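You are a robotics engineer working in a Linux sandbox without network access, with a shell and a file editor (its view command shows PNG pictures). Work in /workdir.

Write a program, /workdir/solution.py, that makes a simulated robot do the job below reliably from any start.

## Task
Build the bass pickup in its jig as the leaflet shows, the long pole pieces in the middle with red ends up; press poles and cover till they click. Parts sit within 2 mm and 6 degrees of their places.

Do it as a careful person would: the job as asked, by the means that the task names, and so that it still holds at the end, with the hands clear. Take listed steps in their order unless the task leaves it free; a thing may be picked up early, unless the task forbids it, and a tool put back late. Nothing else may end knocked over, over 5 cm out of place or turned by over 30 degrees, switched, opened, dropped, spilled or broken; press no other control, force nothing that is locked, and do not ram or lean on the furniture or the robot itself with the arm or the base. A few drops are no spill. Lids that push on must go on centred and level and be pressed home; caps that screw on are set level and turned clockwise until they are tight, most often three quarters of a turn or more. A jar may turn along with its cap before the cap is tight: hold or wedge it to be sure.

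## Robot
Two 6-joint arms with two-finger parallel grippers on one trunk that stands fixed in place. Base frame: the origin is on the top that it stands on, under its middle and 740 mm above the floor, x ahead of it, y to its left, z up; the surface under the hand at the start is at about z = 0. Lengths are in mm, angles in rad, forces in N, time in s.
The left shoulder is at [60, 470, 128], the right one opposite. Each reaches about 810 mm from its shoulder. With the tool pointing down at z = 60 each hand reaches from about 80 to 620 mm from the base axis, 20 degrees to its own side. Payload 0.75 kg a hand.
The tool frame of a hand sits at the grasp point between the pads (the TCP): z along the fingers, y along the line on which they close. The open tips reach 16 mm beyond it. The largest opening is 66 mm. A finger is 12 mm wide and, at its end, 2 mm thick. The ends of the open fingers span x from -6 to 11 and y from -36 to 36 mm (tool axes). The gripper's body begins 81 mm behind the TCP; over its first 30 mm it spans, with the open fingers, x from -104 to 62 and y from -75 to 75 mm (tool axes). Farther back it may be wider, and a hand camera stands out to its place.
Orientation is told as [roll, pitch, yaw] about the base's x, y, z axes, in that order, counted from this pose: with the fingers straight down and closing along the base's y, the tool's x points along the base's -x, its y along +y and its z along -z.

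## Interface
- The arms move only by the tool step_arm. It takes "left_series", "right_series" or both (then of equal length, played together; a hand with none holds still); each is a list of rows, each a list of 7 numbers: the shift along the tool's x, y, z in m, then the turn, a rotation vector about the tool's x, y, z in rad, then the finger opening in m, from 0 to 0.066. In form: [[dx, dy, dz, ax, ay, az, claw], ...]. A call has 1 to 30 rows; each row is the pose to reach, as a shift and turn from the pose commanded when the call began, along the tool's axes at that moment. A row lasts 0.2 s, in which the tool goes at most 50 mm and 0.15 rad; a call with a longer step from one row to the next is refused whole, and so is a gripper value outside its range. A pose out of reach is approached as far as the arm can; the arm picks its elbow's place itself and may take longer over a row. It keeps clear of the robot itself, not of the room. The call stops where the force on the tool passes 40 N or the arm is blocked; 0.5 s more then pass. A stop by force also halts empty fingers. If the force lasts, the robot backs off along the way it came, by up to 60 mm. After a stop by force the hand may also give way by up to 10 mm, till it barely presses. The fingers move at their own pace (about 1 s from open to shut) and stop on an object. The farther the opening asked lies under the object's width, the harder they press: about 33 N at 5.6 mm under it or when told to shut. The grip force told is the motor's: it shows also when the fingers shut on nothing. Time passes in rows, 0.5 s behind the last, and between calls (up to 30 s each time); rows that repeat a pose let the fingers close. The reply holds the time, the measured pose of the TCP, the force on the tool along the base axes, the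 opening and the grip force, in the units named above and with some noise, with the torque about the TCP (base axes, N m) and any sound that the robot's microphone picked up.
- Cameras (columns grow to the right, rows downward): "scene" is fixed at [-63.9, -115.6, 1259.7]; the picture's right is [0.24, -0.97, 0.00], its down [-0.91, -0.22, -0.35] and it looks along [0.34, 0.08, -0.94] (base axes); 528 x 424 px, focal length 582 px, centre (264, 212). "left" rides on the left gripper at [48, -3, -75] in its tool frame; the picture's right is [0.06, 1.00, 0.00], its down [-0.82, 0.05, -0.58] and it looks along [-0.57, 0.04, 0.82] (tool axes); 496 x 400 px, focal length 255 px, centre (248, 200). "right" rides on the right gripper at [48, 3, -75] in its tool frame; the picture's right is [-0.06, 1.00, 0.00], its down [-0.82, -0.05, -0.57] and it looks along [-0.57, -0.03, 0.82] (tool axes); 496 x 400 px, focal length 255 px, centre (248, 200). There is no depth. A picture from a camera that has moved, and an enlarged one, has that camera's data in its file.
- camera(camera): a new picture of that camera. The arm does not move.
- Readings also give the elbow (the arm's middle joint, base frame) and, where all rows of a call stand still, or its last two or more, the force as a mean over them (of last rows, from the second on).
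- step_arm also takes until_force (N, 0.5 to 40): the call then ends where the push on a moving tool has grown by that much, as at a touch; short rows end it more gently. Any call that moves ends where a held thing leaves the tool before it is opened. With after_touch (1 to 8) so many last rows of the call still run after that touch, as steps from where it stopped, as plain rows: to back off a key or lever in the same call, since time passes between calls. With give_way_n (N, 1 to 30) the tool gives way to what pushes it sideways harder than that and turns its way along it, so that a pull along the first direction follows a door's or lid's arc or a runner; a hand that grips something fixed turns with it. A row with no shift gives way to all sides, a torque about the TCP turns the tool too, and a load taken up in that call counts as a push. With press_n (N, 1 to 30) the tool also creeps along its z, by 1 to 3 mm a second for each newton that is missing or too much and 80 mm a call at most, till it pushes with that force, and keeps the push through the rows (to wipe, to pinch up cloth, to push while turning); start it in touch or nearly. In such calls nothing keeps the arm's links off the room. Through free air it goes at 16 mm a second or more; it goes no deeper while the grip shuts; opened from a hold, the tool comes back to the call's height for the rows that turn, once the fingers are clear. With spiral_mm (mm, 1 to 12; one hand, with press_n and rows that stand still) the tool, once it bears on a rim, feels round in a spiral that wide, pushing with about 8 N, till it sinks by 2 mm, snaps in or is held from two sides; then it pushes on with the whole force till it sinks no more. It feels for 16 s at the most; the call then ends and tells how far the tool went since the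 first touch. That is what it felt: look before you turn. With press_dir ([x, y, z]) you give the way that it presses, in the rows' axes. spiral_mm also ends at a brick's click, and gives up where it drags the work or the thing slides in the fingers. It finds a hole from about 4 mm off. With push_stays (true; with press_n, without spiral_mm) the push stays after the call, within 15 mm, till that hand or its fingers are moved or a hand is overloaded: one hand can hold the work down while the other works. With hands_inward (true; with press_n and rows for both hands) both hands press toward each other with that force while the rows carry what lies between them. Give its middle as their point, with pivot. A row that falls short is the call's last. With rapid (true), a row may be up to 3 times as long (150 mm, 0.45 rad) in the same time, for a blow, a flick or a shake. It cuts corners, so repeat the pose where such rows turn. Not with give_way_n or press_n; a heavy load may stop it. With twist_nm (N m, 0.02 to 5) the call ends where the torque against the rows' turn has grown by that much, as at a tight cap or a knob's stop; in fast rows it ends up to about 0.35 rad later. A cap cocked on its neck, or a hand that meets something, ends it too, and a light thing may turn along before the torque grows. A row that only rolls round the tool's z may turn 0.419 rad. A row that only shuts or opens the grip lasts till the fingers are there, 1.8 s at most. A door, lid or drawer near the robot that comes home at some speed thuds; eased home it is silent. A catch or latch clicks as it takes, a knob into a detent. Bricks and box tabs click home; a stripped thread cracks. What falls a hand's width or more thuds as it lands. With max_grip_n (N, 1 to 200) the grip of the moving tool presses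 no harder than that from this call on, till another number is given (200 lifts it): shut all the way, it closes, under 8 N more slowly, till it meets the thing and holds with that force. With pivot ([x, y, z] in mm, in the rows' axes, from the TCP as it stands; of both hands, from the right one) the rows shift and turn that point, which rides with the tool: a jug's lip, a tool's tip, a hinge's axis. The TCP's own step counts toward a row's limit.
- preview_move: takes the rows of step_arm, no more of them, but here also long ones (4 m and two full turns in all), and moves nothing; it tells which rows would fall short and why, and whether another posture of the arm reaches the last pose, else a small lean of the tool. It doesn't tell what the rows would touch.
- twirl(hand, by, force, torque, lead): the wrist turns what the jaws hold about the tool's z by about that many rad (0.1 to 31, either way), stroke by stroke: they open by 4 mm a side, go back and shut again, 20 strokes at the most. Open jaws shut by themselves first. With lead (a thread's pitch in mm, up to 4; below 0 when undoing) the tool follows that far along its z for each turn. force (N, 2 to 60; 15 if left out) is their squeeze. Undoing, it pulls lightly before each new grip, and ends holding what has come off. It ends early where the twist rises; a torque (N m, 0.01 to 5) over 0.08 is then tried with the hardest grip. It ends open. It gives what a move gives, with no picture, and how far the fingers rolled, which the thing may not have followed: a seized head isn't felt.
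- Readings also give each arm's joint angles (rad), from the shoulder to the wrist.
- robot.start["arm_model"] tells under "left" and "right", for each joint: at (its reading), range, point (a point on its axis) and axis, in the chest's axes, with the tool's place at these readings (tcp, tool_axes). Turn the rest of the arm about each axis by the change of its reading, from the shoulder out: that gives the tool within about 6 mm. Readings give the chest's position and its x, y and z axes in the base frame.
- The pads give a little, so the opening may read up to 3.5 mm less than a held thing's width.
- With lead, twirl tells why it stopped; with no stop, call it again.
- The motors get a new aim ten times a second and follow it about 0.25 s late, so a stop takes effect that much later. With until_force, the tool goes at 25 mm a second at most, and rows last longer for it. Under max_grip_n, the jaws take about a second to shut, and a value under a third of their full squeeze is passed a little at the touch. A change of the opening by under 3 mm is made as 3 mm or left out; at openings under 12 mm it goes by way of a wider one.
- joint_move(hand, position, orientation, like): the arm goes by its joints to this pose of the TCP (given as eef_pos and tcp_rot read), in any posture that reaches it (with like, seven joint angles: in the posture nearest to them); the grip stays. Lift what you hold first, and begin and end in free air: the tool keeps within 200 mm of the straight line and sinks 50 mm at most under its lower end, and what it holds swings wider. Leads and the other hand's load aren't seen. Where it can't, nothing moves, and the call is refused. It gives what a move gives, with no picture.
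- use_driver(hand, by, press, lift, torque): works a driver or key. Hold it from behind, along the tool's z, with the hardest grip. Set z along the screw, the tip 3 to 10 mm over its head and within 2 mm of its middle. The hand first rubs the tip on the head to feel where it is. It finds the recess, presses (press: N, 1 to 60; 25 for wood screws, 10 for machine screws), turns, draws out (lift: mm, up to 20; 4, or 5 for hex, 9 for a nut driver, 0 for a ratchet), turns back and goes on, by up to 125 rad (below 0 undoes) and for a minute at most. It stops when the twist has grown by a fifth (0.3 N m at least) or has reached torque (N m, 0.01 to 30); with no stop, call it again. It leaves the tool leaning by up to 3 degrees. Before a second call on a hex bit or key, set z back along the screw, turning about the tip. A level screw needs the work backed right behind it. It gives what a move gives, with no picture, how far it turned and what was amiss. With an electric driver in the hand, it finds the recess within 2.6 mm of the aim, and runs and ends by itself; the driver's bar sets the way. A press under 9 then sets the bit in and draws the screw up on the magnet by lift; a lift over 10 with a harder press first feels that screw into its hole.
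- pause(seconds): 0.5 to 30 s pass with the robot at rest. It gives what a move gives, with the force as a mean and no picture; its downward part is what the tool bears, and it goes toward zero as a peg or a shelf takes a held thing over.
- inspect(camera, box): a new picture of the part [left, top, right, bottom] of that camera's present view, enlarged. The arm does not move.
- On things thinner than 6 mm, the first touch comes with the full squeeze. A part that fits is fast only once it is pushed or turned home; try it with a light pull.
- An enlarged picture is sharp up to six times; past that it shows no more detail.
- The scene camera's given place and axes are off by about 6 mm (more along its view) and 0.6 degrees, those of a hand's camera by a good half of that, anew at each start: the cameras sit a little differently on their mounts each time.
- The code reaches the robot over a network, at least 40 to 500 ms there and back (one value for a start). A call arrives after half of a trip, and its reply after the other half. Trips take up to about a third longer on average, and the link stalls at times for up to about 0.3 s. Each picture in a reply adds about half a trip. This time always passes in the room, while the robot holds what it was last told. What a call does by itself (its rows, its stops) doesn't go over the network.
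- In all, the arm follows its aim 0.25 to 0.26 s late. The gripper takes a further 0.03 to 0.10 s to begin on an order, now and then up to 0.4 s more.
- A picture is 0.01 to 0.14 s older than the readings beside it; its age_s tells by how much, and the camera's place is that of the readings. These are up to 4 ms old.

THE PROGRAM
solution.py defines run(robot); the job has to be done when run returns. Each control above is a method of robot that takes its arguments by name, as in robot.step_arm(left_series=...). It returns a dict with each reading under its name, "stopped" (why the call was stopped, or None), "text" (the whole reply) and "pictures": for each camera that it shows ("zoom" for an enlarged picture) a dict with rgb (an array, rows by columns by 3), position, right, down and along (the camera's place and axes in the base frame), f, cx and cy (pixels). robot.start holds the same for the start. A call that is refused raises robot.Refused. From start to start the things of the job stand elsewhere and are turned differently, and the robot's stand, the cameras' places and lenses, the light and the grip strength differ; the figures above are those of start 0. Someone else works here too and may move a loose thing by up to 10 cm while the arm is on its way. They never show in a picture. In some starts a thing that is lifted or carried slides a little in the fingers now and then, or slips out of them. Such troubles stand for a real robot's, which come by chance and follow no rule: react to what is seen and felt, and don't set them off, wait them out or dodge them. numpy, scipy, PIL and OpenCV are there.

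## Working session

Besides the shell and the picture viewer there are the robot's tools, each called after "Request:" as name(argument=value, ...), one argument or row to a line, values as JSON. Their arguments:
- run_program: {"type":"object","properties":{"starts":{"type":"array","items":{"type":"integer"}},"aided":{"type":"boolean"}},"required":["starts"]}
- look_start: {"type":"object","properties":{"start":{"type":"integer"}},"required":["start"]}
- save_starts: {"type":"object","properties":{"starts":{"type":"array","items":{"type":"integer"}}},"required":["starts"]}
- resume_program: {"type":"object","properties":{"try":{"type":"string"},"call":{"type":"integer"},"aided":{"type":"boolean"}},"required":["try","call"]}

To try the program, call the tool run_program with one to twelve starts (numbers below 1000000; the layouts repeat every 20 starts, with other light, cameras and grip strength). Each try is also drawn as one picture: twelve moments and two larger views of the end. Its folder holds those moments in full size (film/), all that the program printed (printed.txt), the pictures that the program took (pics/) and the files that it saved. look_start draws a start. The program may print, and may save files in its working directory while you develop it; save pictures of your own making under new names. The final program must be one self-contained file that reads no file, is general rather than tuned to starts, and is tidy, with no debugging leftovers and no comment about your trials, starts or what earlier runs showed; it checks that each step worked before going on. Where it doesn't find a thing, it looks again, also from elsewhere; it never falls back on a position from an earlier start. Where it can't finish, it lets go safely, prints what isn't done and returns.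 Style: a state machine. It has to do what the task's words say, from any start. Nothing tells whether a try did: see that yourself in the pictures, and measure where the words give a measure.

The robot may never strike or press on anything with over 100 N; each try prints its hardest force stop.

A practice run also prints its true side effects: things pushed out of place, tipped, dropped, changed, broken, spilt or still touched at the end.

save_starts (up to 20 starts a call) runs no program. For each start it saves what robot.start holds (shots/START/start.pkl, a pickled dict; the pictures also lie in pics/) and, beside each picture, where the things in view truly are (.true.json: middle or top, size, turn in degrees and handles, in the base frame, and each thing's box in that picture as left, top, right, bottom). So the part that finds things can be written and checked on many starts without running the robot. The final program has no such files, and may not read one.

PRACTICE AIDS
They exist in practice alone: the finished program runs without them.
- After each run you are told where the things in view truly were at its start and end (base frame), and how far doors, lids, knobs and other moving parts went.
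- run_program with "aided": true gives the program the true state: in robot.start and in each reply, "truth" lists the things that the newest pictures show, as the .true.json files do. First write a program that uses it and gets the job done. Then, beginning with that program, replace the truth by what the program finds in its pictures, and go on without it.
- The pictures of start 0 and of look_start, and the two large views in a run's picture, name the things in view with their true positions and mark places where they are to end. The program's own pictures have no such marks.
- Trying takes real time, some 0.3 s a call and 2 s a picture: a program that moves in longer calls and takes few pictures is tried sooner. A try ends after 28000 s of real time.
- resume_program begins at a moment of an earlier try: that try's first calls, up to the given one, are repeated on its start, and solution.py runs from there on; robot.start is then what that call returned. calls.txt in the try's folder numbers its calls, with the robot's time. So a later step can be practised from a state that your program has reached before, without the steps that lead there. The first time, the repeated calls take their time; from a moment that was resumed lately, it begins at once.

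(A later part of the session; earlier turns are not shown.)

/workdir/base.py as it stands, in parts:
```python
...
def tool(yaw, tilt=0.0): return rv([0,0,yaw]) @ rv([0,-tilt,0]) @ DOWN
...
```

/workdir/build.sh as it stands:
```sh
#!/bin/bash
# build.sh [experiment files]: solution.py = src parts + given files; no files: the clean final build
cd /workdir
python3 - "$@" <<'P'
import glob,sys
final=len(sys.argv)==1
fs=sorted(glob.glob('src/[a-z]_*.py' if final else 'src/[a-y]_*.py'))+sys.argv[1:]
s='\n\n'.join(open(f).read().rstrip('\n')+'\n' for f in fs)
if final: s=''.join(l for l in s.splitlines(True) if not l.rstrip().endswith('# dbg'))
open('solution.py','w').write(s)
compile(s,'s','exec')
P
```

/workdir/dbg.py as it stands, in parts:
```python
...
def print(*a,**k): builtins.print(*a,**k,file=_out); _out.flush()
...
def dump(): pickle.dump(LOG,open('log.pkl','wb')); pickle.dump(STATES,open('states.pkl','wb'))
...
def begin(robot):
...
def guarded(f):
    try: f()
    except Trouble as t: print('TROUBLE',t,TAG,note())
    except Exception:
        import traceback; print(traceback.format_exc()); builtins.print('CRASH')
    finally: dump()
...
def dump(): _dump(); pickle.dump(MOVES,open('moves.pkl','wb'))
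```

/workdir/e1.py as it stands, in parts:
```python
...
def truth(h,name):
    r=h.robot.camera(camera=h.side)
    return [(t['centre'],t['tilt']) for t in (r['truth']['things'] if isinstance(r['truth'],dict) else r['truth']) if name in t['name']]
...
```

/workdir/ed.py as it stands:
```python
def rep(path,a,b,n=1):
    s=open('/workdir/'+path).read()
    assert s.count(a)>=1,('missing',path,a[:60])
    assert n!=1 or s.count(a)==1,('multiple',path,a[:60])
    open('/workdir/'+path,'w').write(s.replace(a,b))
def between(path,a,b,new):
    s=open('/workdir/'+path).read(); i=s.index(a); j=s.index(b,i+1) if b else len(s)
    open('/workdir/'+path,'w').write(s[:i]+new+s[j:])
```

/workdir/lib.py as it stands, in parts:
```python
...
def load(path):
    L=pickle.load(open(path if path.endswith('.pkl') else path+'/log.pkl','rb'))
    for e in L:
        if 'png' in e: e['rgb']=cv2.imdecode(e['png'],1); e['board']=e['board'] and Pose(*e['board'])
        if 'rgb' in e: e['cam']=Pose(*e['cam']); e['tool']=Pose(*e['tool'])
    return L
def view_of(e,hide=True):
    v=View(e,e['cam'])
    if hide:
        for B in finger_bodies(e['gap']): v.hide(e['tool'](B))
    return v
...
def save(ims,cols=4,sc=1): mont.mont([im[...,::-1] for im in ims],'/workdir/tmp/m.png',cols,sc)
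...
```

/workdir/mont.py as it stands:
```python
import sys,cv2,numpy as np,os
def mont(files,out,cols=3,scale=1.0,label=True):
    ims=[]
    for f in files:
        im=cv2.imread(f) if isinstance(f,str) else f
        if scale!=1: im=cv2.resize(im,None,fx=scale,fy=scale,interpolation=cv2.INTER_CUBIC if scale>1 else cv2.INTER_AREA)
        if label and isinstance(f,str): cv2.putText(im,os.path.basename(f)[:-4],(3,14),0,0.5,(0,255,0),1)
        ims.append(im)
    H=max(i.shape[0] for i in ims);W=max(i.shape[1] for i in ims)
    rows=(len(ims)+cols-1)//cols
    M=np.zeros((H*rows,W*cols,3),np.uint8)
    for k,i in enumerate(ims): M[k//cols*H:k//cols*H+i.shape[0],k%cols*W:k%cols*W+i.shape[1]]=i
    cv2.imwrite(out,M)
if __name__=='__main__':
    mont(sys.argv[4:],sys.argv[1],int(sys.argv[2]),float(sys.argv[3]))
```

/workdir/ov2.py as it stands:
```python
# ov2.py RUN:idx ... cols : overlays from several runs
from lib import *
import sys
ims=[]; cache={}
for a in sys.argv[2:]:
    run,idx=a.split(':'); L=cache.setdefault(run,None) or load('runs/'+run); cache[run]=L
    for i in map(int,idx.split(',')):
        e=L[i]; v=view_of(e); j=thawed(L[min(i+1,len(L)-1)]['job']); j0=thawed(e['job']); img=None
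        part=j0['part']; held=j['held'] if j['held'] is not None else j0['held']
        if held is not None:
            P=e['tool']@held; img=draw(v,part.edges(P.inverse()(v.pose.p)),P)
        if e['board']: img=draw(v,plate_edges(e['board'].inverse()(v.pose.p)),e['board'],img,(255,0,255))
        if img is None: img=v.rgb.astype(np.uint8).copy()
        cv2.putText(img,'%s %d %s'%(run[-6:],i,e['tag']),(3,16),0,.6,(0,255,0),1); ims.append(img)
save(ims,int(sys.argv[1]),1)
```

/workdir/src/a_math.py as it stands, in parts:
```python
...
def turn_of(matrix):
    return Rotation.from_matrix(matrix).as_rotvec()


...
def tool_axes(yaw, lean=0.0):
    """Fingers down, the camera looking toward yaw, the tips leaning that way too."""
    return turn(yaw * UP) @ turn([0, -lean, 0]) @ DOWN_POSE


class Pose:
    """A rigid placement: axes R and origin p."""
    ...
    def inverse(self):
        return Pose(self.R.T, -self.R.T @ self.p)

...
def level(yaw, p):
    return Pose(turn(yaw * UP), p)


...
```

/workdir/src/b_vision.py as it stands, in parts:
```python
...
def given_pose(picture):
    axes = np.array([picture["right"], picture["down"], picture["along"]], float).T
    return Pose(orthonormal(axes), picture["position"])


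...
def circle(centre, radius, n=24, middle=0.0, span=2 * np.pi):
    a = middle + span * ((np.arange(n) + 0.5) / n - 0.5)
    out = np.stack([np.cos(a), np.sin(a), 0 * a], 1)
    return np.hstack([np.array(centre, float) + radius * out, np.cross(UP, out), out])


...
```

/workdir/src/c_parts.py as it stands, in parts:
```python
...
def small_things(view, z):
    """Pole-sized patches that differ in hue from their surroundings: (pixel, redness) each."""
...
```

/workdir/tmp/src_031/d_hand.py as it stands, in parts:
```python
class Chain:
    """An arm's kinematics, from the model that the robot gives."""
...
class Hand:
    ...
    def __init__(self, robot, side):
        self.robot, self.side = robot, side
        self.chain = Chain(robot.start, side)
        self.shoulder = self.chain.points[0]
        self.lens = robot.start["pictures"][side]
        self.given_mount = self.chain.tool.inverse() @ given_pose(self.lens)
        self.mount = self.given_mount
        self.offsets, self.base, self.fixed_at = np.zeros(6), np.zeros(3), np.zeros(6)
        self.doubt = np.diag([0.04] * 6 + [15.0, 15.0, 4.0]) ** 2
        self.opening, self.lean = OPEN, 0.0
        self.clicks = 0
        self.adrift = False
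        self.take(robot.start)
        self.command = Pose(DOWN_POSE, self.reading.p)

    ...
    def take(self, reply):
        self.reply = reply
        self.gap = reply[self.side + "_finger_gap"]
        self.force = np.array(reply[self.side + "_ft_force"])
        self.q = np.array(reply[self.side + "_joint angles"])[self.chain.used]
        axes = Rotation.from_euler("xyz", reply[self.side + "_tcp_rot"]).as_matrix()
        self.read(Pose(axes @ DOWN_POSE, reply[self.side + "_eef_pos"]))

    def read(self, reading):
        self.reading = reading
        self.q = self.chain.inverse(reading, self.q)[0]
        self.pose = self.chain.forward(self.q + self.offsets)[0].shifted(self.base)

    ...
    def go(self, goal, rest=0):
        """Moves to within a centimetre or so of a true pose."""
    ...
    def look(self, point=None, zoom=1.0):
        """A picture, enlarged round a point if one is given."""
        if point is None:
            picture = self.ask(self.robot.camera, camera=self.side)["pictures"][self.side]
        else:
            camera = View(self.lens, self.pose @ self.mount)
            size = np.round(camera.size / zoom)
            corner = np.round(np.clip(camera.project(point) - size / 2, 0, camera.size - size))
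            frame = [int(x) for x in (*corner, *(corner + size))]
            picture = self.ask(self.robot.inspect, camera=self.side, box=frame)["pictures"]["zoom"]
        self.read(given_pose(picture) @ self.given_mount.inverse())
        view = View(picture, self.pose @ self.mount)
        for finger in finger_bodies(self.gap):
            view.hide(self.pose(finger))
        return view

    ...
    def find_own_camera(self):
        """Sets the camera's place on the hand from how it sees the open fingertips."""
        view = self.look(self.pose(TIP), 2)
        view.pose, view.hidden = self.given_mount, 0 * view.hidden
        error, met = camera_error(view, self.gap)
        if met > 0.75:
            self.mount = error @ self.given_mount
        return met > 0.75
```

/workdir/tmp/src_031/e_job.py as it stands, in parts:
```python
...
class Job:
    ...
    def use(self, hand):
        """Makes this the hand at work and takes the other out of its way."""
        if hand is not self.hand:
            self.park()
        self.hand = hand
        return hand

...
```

```bash
cd /workdir && head -30 runs/031_start7/calls.txt | cut -c1-200; cat start0/pics/000_left.json; ls runs/031_start7/pics | head; cat runs/031_start7/pics/$(ls runs/031_start7/pics | grep json | sed -n 8p); grep -l "keys\|age_s" runs/*/printed.txt | head
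```

```text
1 2.0 s step_arm
2 4.3 s step_arm
3 4.4 s inspect
4 6.7 s step_arm
5 6.7 s camera
6 8.8 s step_arm
7 8.9 s camera
8 10.5 s step_arm
9 10.6 s camera
10 12.3 s step_arm
11 12.4 s camera
12 14.0 s step_arm
13 14.1 s camera
14 15.2 s step_arm
15 17.4 s step_arm
16 20.3 s step_arm
17 20.4 s inspect
18 22.4 s step_arm
19 22.5 s camera
20 24.6 s step_arm
21 24.7 s camera
22 26.1 s step_arm
23 26.2 s camera
24 27.9 s step_arm
25 28.0 s camera
26 29.7 s step_arm
27 29.7 s camera
28 31.6 s step_arm
29 31.6 s camera
30 31.8 s inspect
{"position": [262.7, 166.7, 337.1], "right": [-0.0593, 0.9982, 0.009], "down": [0.8202, 0.0436, 0.5704], "along": [0.569, 0.0412, -0.8213], "f": 254.8, "cx": 248.0, "cy": 200.0, "age_s": 0.094}000_left.json
000_left.png
000_right.json
000_right.png
000_scene.json
000_scene.png
003_zoom.json
003_zoom.png
006_right.json
006_right.png
{"position": [342.6, -159.8, 209.4], "right": [-0.667, 0.7336, 0.1299], "down": [0.7168, 0.5846, 0.38], "along": [0.2029, 0.3466, -0.9158], "f": 254.8, "cx": 248.0, "cy": 200.0, "age_s": 0.038}runs/003_start0/printed.txt
```

```bash
cd /workdir && cat > e7.py <<'E'
def run(robot):
    job,state=begin(robot)
    def main():
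        for h,sd in ((job.left,1),(job.right,-1)):
            job.use(h)
            for p,yaw,lean in (([310,170,260],0,0),([310,170,200],-1.57,0),([310,170,200],-1.57,.5),([350,0,150],-1.57,.5),([200,200,150],-.5,.2),([420,300,150],0.5,0),([420,300,150],1.5,0)):
                h.go(Pose(tool_axes(sd*yaw,lean),np.multiply(p,[1,sd,1])),rest=8)
                r=robot.camera(camera=h.side); c=given_pose(r['pictures'][h.side]); m=h.reading.inverse()@c
                print(h.side,p,yaw,lean,m.p,1000*turn_of(h.given_mount.R.T@m.R))
        print([k for k in r]); print(r['text'])
        r=robot.inspect(camera=h.side,box=[0,0,100,80]); print([k for k in r]); print(r['text'])
    guarded(main)
E
./build.sh dbg.py e7.py
```

```text
(no output)
```

Request:
run_program(
  starts=[7],
)

```text
start 7: the program ran to its end; ended at 56 s after 30 calls; force stops 0; side effects: none; picture: runs/032_start7/film.png
truly, at the start (base frame, mm): pickup coil middle [481.0, 10.0, 18.0], turned -11.0 degrees; pickup coil middle [378.0, -215.0, 18.0], turned -95.0 degrees; short pole piece middle [380.0, 165.0, 23.0], turned -90.0 degrees; long pole piece middle [425.0, 165.0, 25.0], turned -90.0 degrees; long pole piece middle [335.0, 165.0, 25.0], turned -90.0 degrees; short pole piece middle [380.0, 81.0, 23.0], turned -90.0 degrees; short pole piece middle [425.0, 81.0, 23.0], turned -90.0 degrees; long pole piece middle [380.0, 123.0, 25.0], turned -90.0 degrees; long pole piece middle [425.0, 123.0, 25.0], turned -90.0 degrees; short pole piece middle [335.0, 123.0, 23.0], turned -90.0 degrees; pickup cover middle [258.0, -202.0, 22.0], turned 108.0 degrees; pickup baseplate middle [345.0, -50.0, 29.0], turned -90.0 degrees; pickup project board middle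 [365.0, -50.0, 16.0], turned -90.0 degrees; tour t-shirt middle [364.0, 436.0, 35.0], its own corners (two of the hem, then the upper outer ends) [[388.0, 376.0, 1.0], [341.0, 427.0, 1.0], [375.0, 542.0, 1.0], [403.0, 460.0, 1.0]], the middle of its top edge [386.0, 452.0, 77.0], 17% lying open; pickup leaflet middle [635.0, -50.0, 133.0], turned -90.0 degrees
truly, at the end (base frame, mm): pickup coil middle [481.0, 10.0, 18.0], turned -11.0 degrees; pickup coil middle [378.0, -215.0, 18.0], turned -95.0 degrees; short pole piece middle [380.0, 165.0, 23.0], turned -90.0 degrees; long pole piece middle [425.0, 165.0, 25.0], turned -90.0 degrees; long pole piece middle [335.0, 165.0, 25.0], turned -90.0 degrees; short pole piece middle [380.0, 81.0, 23.0], turned -90.0 degrees; short pole piece middle [425.0, 81.0, 23.0], turned -90.0 degrees; long pole piece middle [380.0, 123.0, 25.0], turned -90.0 degrees; long pole piece middle [425.0, 123.0, 25.0], turned -90.0 degrees; short pole piece middle [335.0, 123.0, 23.0], turned -90.0 degrees; pickup cover middle [258.0, -202.0, 22.0], turned 108.0 degrees; tour t-shirt middle [364.0, 436.0, 35.0], its own corners (two of the hem, then the upper outer ends) [[388.0, 376.0, 1.0], [341.0, 427.0, 1.0], [375.0, 542.0, 1.0], [403.0, 460.0, 1.0]], the middle of its top edge [386.0, 452.0, 77.0], 17% lying open; orange patch plug middle [328.0, -489.0, 7.0], turned 11.0 degrees; pickup baseplate middle [345.0, -50.0, 29.0], turned -90.0 degrees; red patch plug middle [253.0, -489.0, 7.0], turned 8.0 degrees; pickup project board middle [365.0, -50.0, 16.0], turned -90.0 degrees
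```

```bash
cd /workdir && cat runs/032_start7/dbg.txt | cut -c1-300
```

```text
left [310, 170, 260] 0 0 [ 47.27  -3.17 -74.21] [ 0.92 -0.26  0.66]
left [310, 170, 200] -1.57 0 [ 47.02  -2.56 -73.89] [ 0.52 -0.01  0.13]
left [310, 170, 200] -1.57 0.5 [ 46.79  -2.58 -73.59] [1.31 0.07 0.16]
left [350, 0, 150] -1.57 0.5 [ 47.21  -2.29 -73.64] [ 0.58 -2.21  0.05]
left [200, 200, 150] -0.5 0.2 [ 47.16  -3.18 -73.64] [ 0.62 -0.89  0.11]
left [420, 300, 150] 0.5 0 [ 47.71  -3.59 -74.17] [ 0.38 -0.06 -0.51]
left [420, 300, 150] 1.5 0 [ 48.48  -3.04 -74.02] [ 0.64 -0.22 -0.73]
right [310, 170, 260] 0 0 [ 47.58   2.81 -74.71] [-0.45 -0.32 -0.1 ]
right [310, 170, 200] -1.57 0 [ 47.81   2.58 -74.51] [-1.44 -1.07  0.24]
right [310, 170, 200] -1.57 0.5 [ 47.58   2.53 -74.65] [-1.05 -0.28  0.33]
right [350, 0, 150] -1.57 0.5 [ 47.77   2.04 -74.48] [-1.15 -0.5   0.65]
right [200, 200, 150] -0.5 0.2 [ 47.34   2.41 -74.63] [-0.21  0.12  0.18]
right [420, 300, 150] 0.5 0 [ 47.84   3.26 -74.26] [ 1.    0.14 -0.67]
right [420, 300, 150] 1.5 0 [ 48.13   3.79 -74.69] [ 0.06 -0.62  0.18]
['stopped', 'text', 'taken', 'pictures']
taken
['stopped', 'text', '4.96 times; it has an f, cx and cy of its own', 'pictures']
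4.96 times; it has an f, cx and cy of its own
```

```bash
cd /workdir && python3 - <<'E'
from ed import *
rep('src/d_hand.py','''        self.given_mount = self.chain.tool.inverse() @ given_pose(self.lens)
        self.mount = self.given_mount
''','''        self.mount = self.chain.tool.inverse() @ given_pose(self.lens)
''')
rep('src/d_hand.py','''        self.reply = reply
        self.gap''','''        self.reply, self.camera_at_reply = reply, None
        self.gap''')
rep('src/d_hand.py','''        self.read(given_pose(picture) @ self.given_mount.inverse())
''','''        # The pictures' places don't quite agree with the readings, so only their changes are used.
        self.camera_at_reply = self.camera_at_reply or given_pose(picture).inverse() @ self.reading
        self.read(given_pose(picture) @ self.camera_at_reply)
''')
rep('src/d_hand.py','''self.given_mount, 0 * view.hidden''','''self.mount, 0 * view.hidden''')
rep('src/d_hand.py','''error @ self.given_mount''','''error @ self.mount''')
rep('src/d_hand.py','camera_at_reply','tool_from_camera',4)
E
sed -n '/PART 3/,$p' runs/031_start17/dbg.txt | cut -c1-170 | grep -v ADRIFT | head -50; python3 ov2.py 4 031_start17:52,55,56,57,64,65,66,67,80,106,133,136
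```

```text
PART 3 long pole #54 t301
 hold left lean -1.81 [-2.5   0.   12.98] 2.0 at [117.85 155.97  16.  ] tilt 89.5 #66 t330
-2.8/6 -2.9/6 -2.9/8 -2.9/9 -2.9/10 -2.7/12   BLOCKED (array([ 1.3 , -0.69,  0.  ]), 2.6620634814543784) #67 t342
 hold left lean -2.10 [-1.17 -0.   12.99] 4.5 at [117.86 156.66  15.57] tilt 89.6 #80 t394
  GONE #81 t407
 fix left [-2.48 -2.99 -1.41] #82 t411
 hold left lean 2.06 [-1.34 -0.   12.99] 8.0 at [117.95 156.24  15.73] tilt 89.5 #93 t439
  BLOCKED (array([ 1.57, -1.06,  0.  ]), 7.446763075143544) #94 t452
 hold left lean 1.82 [-2.5  -0.   12.99] 8.0 at [117.87 156.5   15.76] tilt 89.7 #106 t501
  BLOCKED (array([ 1.31, -1.17,  0.  ]), 8.00555407531835) #107 t511
 hold left lean -2.10 [-1.17  0.   12.99] 4.5 at [117.81 156.54  15.64] tilt 89.7 #119 t561
  GONE #120 t574
 fix left [-1.44 -4.8  -0.57] #121 t578
 hold left lean -2.11 [-1.17  0.   12.99] 4.5 at [117.91 156.83  15.48] tilt 89.7 #133 t606
  BLOCKED (array([ 2.22, -0.08,  0.  ]), 6.536447616333739) #134 t619
 fix left [-2.1  -3.98 -0.29] #135 t645
 hold left lean 1.59 [-3.74 -0.   13.07] 4.5 at [117.6  155.25  15.56] tilt 91.0 #136 t645
  GONE #137 t650
 no fix [[61, 113], [4, 37], [41, 43], [22, 28]] #142 t664
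 no fix [[68, 110], [13, 45], [27, 38], [0, 63]] #142 t664
 hold left lean 1.56 [-3.74 -0.   12.98] 4.5 at [117.84 156.83  15.43] tilt 89.6 #149 t681
  GONE #150 t690
 hold left lean 1.56 [-3.74  0.   12.98] 4.5 at [117.75 156.58  15.79] tilt 89.7 #161 t718
  GONE #162 t729
 hold left lean 1.56 [-3.74  0.   12.97] 4.5 at [117.86 156.35  15.67] tilt 89.6 #174 t757
  GONE #175 t767
TROUBLE too many tries to find a long pole ['find'] #175 t767
```

View /workdir/tmp/m.png

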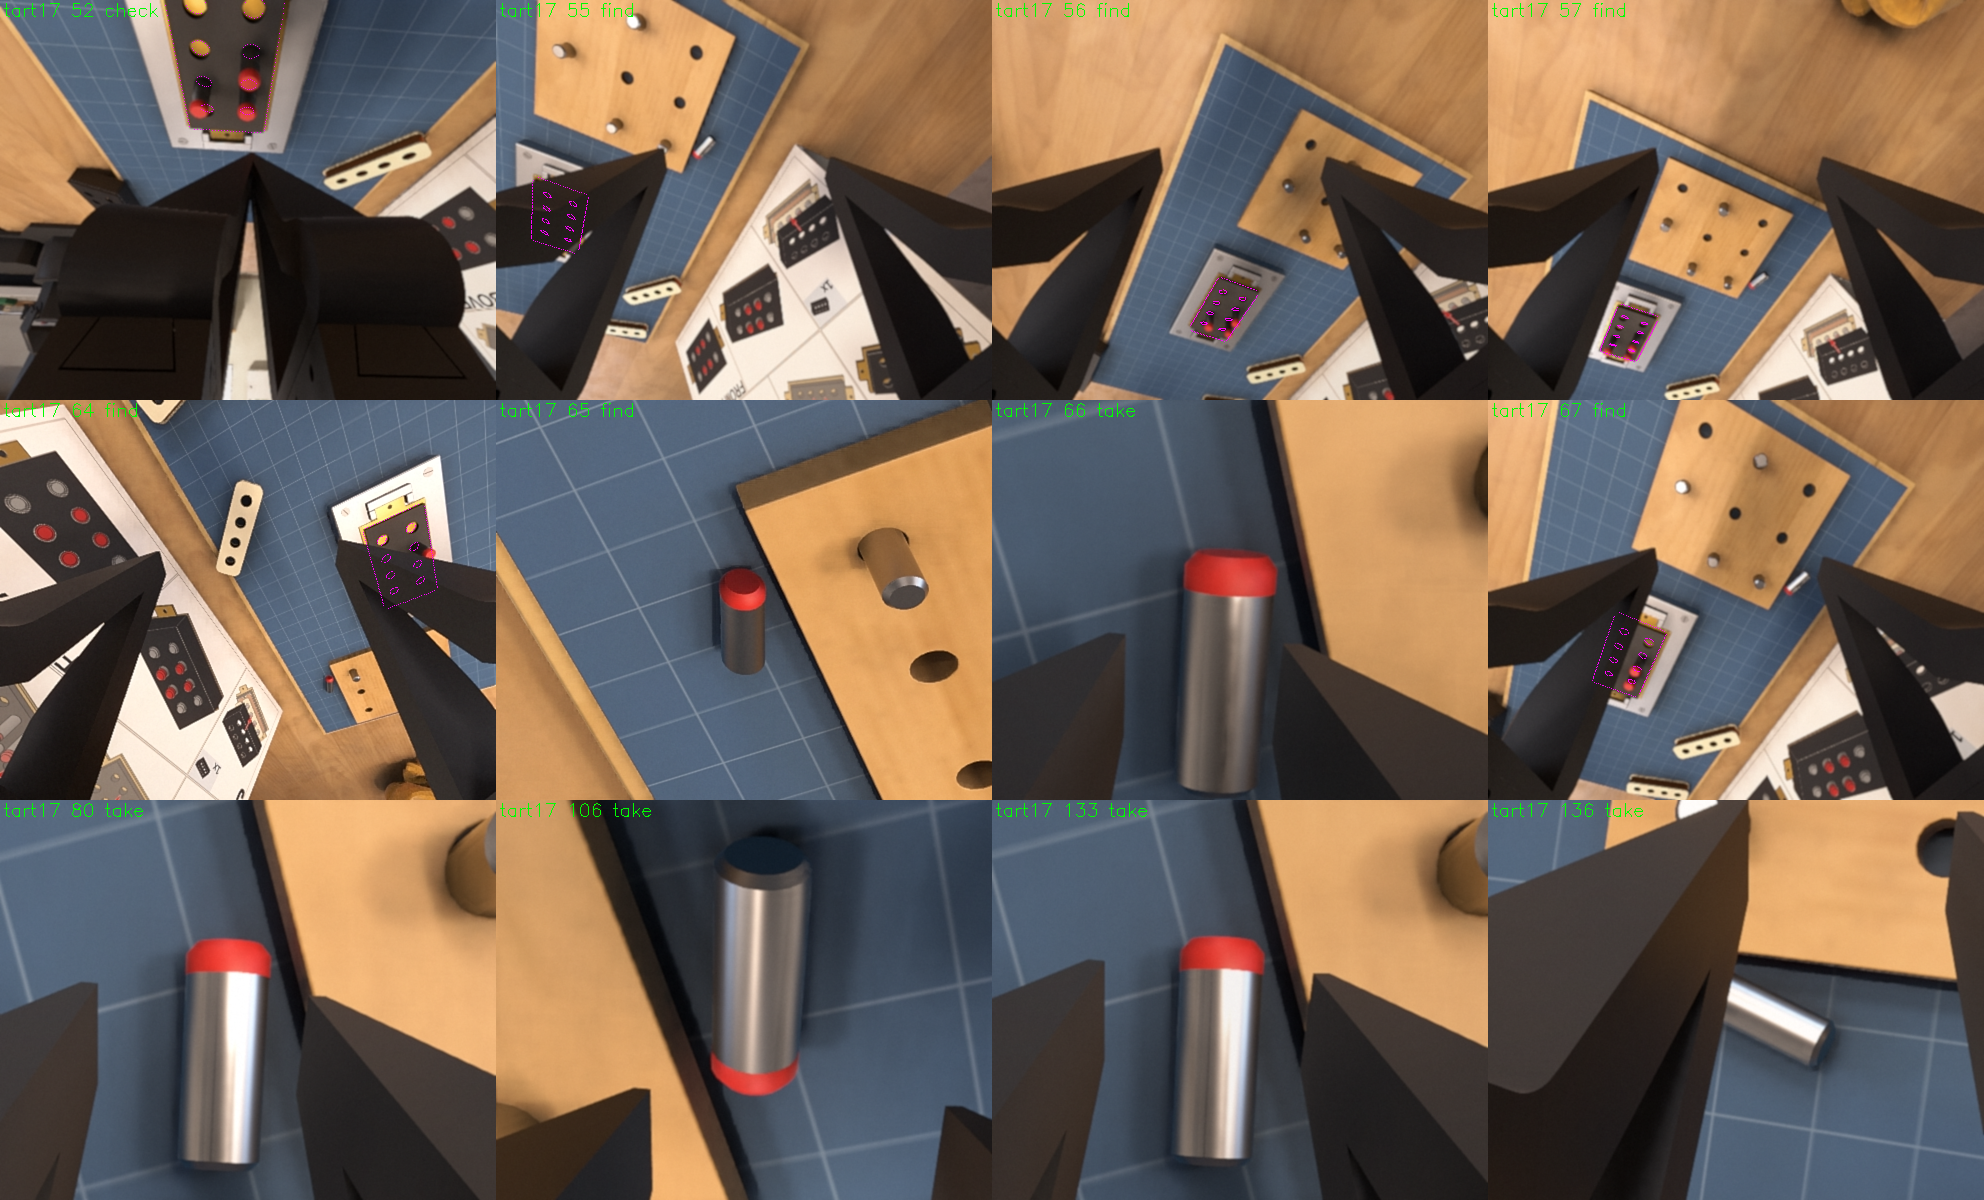

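```bash
cd /workdir && cat > t22.py <<'E'
# build tmp/drop.pkl: wide / zoom views with true pole centres (in the program's frame)
from lib import *
out=[]
for d in sorted(glob.glob('runs/030_start*')):
    R=pickle.load(open(d+'/log.pkl','rb')); T=pickle.load(open(d+'/truth.pkl','rb'))
    first=min(i for i,e in enumerate(R) if e['tag']=='wide'); poles={}; plate=None
    for n,tr in T:
        for t in tr:
            if n>=first and 'pole' in t['name']: poles[tuple(np.round(t['centre']))]=t
            if 'baseplate' in t['name']: plate=t
    B=Pose(*R[first]['board']); TB=level(np.radians(plate['turn']+90),[*plate['centre'][:2],0]) if 'turn' in plate else None
    if TB is None: print(plate); break
    P=[(t['name'][0],B(TB.inverse()(t['centre'])),t.get('size')) for t in poles.values()]
    print(d,[(n,B.inverse()(c).round(0).tolist()) for n,c,s in P])
    for i,e in enumerate(R):
        if i>=first and e['tag'] in('wide','mid','zoom'):
            e=dict(e); e['name']='%s:%d'%(d[9:],i); e['poles']=P
            if e['tag']=='wide': e['cam']=R[i+1]['cam']; e['tool']=R[i+1]['tool']
            out.append(e)
pickle.dump(out,open('tmp/drop.pkl','wb')); print(list(poles.values())[0])
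E
python3 t22.py
```

```text
{'name': 'pickup baseplate', 'centre': [345.0, -51.0, 29.0], 'size': [116.0, 56.0, 7.0], 'yaw': -90.0, 'tilt': 0, 'foot_top_z': [26.0, 33.0]}
{'name': 'short pole piece', 'centre': [358.0, -45.0, 39.0], 'size': [10.0, 10.0, 22.0], 'yaw': -94.0, 'tilt': 43, 'foot_top_z': [28.0, 50.0]}
```

```bash
cd /workdir && sed -i "s/plate\['turn'\]/plate['yaw']/; s/'turn' in plate/'yaw' in plate/; s/t.get('size'))/t['tilt'])/; s/\[(n,B.inverse()(c).round(0).tolist()) for n,c,s in P\]/' '.join('%s%s\/%d'%(n,B.inverse()(c).round(0).astype(int).tolist(),s) for n,c,s in P)/" t22.py && python3 t22.py && cat > t23.py <<'E'
from lib import *
L=[e for e in load('tmp/drop.pkl') if e['tag']=='wide']; ims=[]
for e in L[0::5]+L[1::5]:
    v=view_of(e); img=e['rgb'].copy()
    for px,red in small_things(v,25): cv2.circle(img,tuple(int(x) for x in px),9,(255,0,255) if red>0.8 else (0,255,0),1)
    ims.append(img)
save(ims,4,1)
E
python3 t23.py
```

```text
runs/030_start0 s[13, 6, 39]/43 l[80, 216, 25]/0 l[-12, -21, 45]/0 s[10, 160, 25]/90 l[12, -9, 41]/0 s[-10, 37, 44]/0 s[-72, 143, 17]/90 l[-2, 93, 25]/0
runs/030_start11 s[15, 5, 39]/42 l[80, 215, 25]/0 l[-32, -16, 35]/113 s[-41, 120, 21]/60 s[-16, 150, 25]/90 l[12, -10, 41]/0 l[-26, 92, 17]/90 s[-13, 34, 44]/0
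runs/030_start17 s[-6, 10, 37]/91 l[-28, 88, 17]/90 l[-21, -35, 37]/90 s[-56, 129, 23]/0 s[29, 155, 31]/0 l[12, -10, 41]/0 l[114, 143, 17]/90 s[-14, 39, 44]/0
runs/030_start3 s[-3, 0, 37]/90 l[81, 214, 25]/0 l[-10, -24, 45]/0 s[-49, 120, 23]/0 s[42, 162, 25]/90 l[13, -10, 41]/0 l[-7, 87, 25]/0 s[-5, 29, 37]/89
runs/030_start5 s[3, 14, 37]/90 l[80, 215, 25]/0 l[-35, -25, 34]/109 s[-60, 109, 17]/90 s[42, 157, 25]/90 l[12, -10, 41]/0 l[26, 96, 17]/90 s[-16, 34, 44]/0
runs/030_start8 s[13, 28, 37]/90 l[80, 216, 25]/0 l[-17, -21, 45]/0 s[-53, 120, 23]/0 s[26, 157, 31]/0 l[13, -9, 41]/0 l[-9, 86, 25]/0 s[-13, 21, 37]/90
{'name': 'short pole piece', 'centre': [308.0, -73.0, 37.0], 'size': [10.0, 10.0, 22.0], 'yaw': -22.0, 'tilt': 90, 'foot_top_z': [31.0, 44.0]}
```

View /workdir/tmp/m.png

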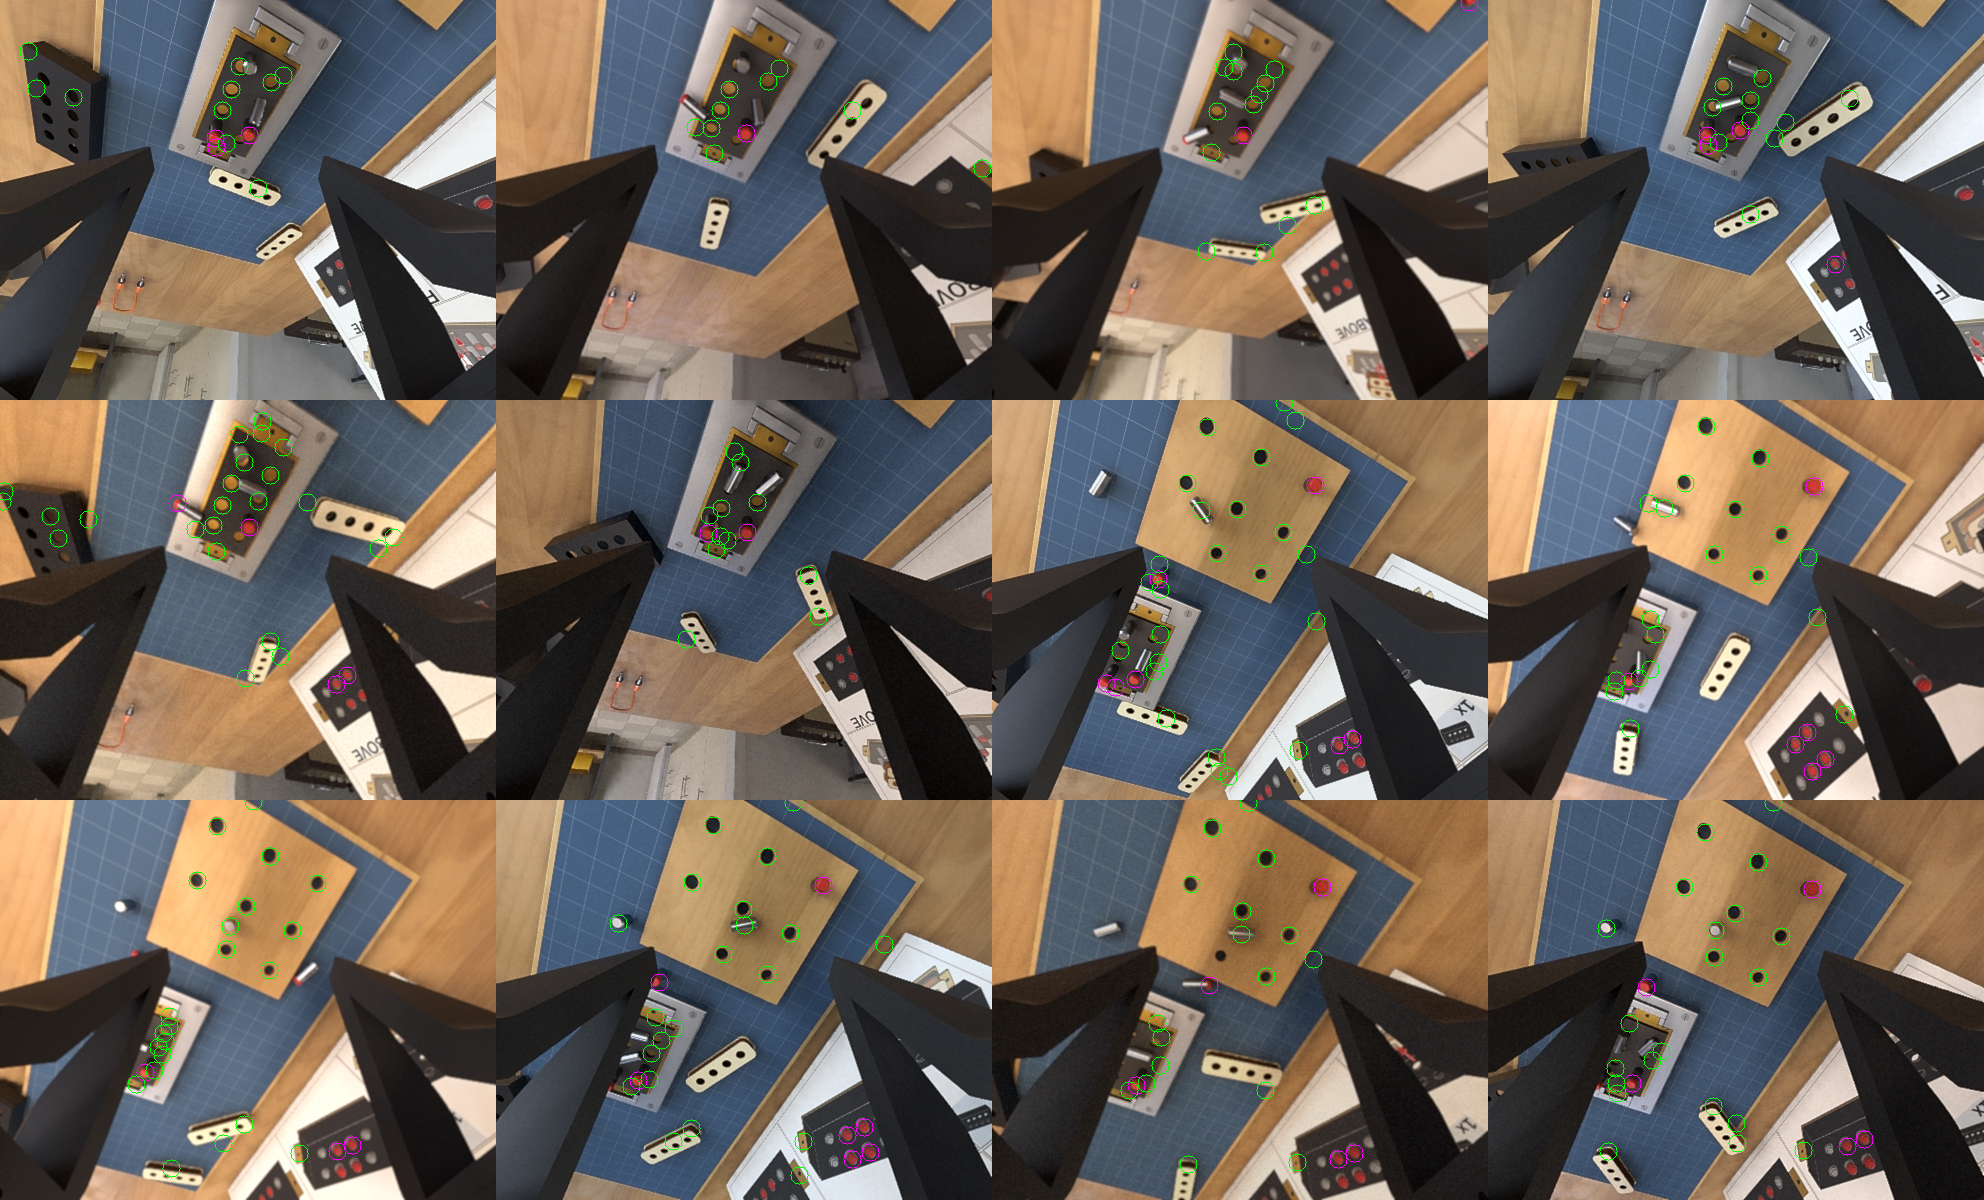

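```bash
cd /workdir && python3 - <<'E'
from lib import *
M=pickle.load(open('runs/031_start17/moves.pkl','rb'))
S=pickle.load(open('shots/17/start.pkl','rb')); c=Chain(S,'left'); print(c.range.tolist(), c.used)
for m in M:
    if 405<m['t']<416 or 640<m['t']<656: print(m['tag'],m['t'],m['n'],'c',m['c'],'q',m['q'],m['cmd'])
E
grep -n "joint 5\|joint" runs/031_start17/dbg.txt | cut -c1-330 | sed -n 4,5p
```

```text
[[-3.05433, 3.05433], [-1.81514, 1.22173], [0.03491, 3.10669], [-3.05433, 3.05433], [-1.8326, 2.19911], [-3.05433, 3.05433]] [0, 1, 3, 4, 5, 6]
take 405.4 1 c [0.53 0.66 1.23 0.63 1.18 1.61] q [0.53 0.65 1.22 0.62 1.2  1.62] [472.26 104.66  69.22]
take 406.3 1 c [0.53 0.66 1.25 0.63 1.16 1.61] q [0.53 0.65 1.23 0.62 1.18 1.62] [471.12 104.98  64.74]
take 407.2 1 c [0.53 0.66 1.27 0.63 1.15 1.6 ] q [0.53 0.66 1.25 0.62 1.17 1.61] [469.29 105.08  60.24]
find 408.9 3 c [0.53 0.57 1.2  0.6  1.28 1.69] q [0.53 0.61 1.2  0.6  1.29 1.7 ] [463.58 109.4  124.91]
find 411.8 24 c [0.51 1.02 0.29 0.6  2.07 0.86] q [0.51 1.02 0.29 0.6  2.07 0.86] [468.1 129.7 146.4]
take 640.6 4 c [0.51 0.58 1.26 0.71 1.17 1.59] q [0.51 0.63 1.28 0.71 1.16 1.59] [474.3  100.98 112.03]
find 642.0 1 c [0.5  0.55 1.25 0.69 1.24 1.65] q [0.51 0.6  1.27 0.69 1.24 1.64] [464.84 109.4  126.23]
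find 645.0 25 c [0.48 1.05 0.3  0.69 2.06 0.92] q [0.48 1.05 0.3  0.69 2.06 0.92] [469.9 129.1 138. ]
take 648.5 21 c [0.48 1.05 0.31 0.7  2.13 0.8 ] q [0.48 1.05 0.31 0.7  2.13 0.8 ] [459.4 138.3 141.8]
take 649.4 14 c [0.48 1.07 0.26 0.71 2.15 0.8 ] q [0.48 1.07 0.26 0.71 2.15 0.8 ] [458.5 138.  141.2]
take 650.3 14 c [0.48 1.07 0.27 0.7  2.15 0.79] q [0.48 1.07 0.27 0.7  2.15 0.79] [457.8 137.8 140.3]
find 653.8 17 c [0.5  1.   0.33 0.58 2.18 0.38] q [0.5  1.   0.33 0.58 2.18 0.38] [454.5 152.1 149.6]
48:  ADRIFT None ['time: 648.5', 'left hand out of reach, approached as far as the arm can: row 2 (row 2: joint 5 at its end (1 is at the shoulder); short by 3.0 mm and 0.052 rad)', "left joints allow a turn about the tool's z of: [3.84, -2.269]"] [ 40.78 -29.3  -35.03] #136 t645
49:  ADRIFT None ['time: 649.4', 'left hand out of reach, approached as far as the arm can: row 1 (row 1: joint 5 at its end (1 is at the shoulder); short by 3.0 mm and 0.087 rad)', "left joints allow a turn about the tool's z of: [3.84, -2.269]"] [38.6  -4.8   1.71] #136 t645
```

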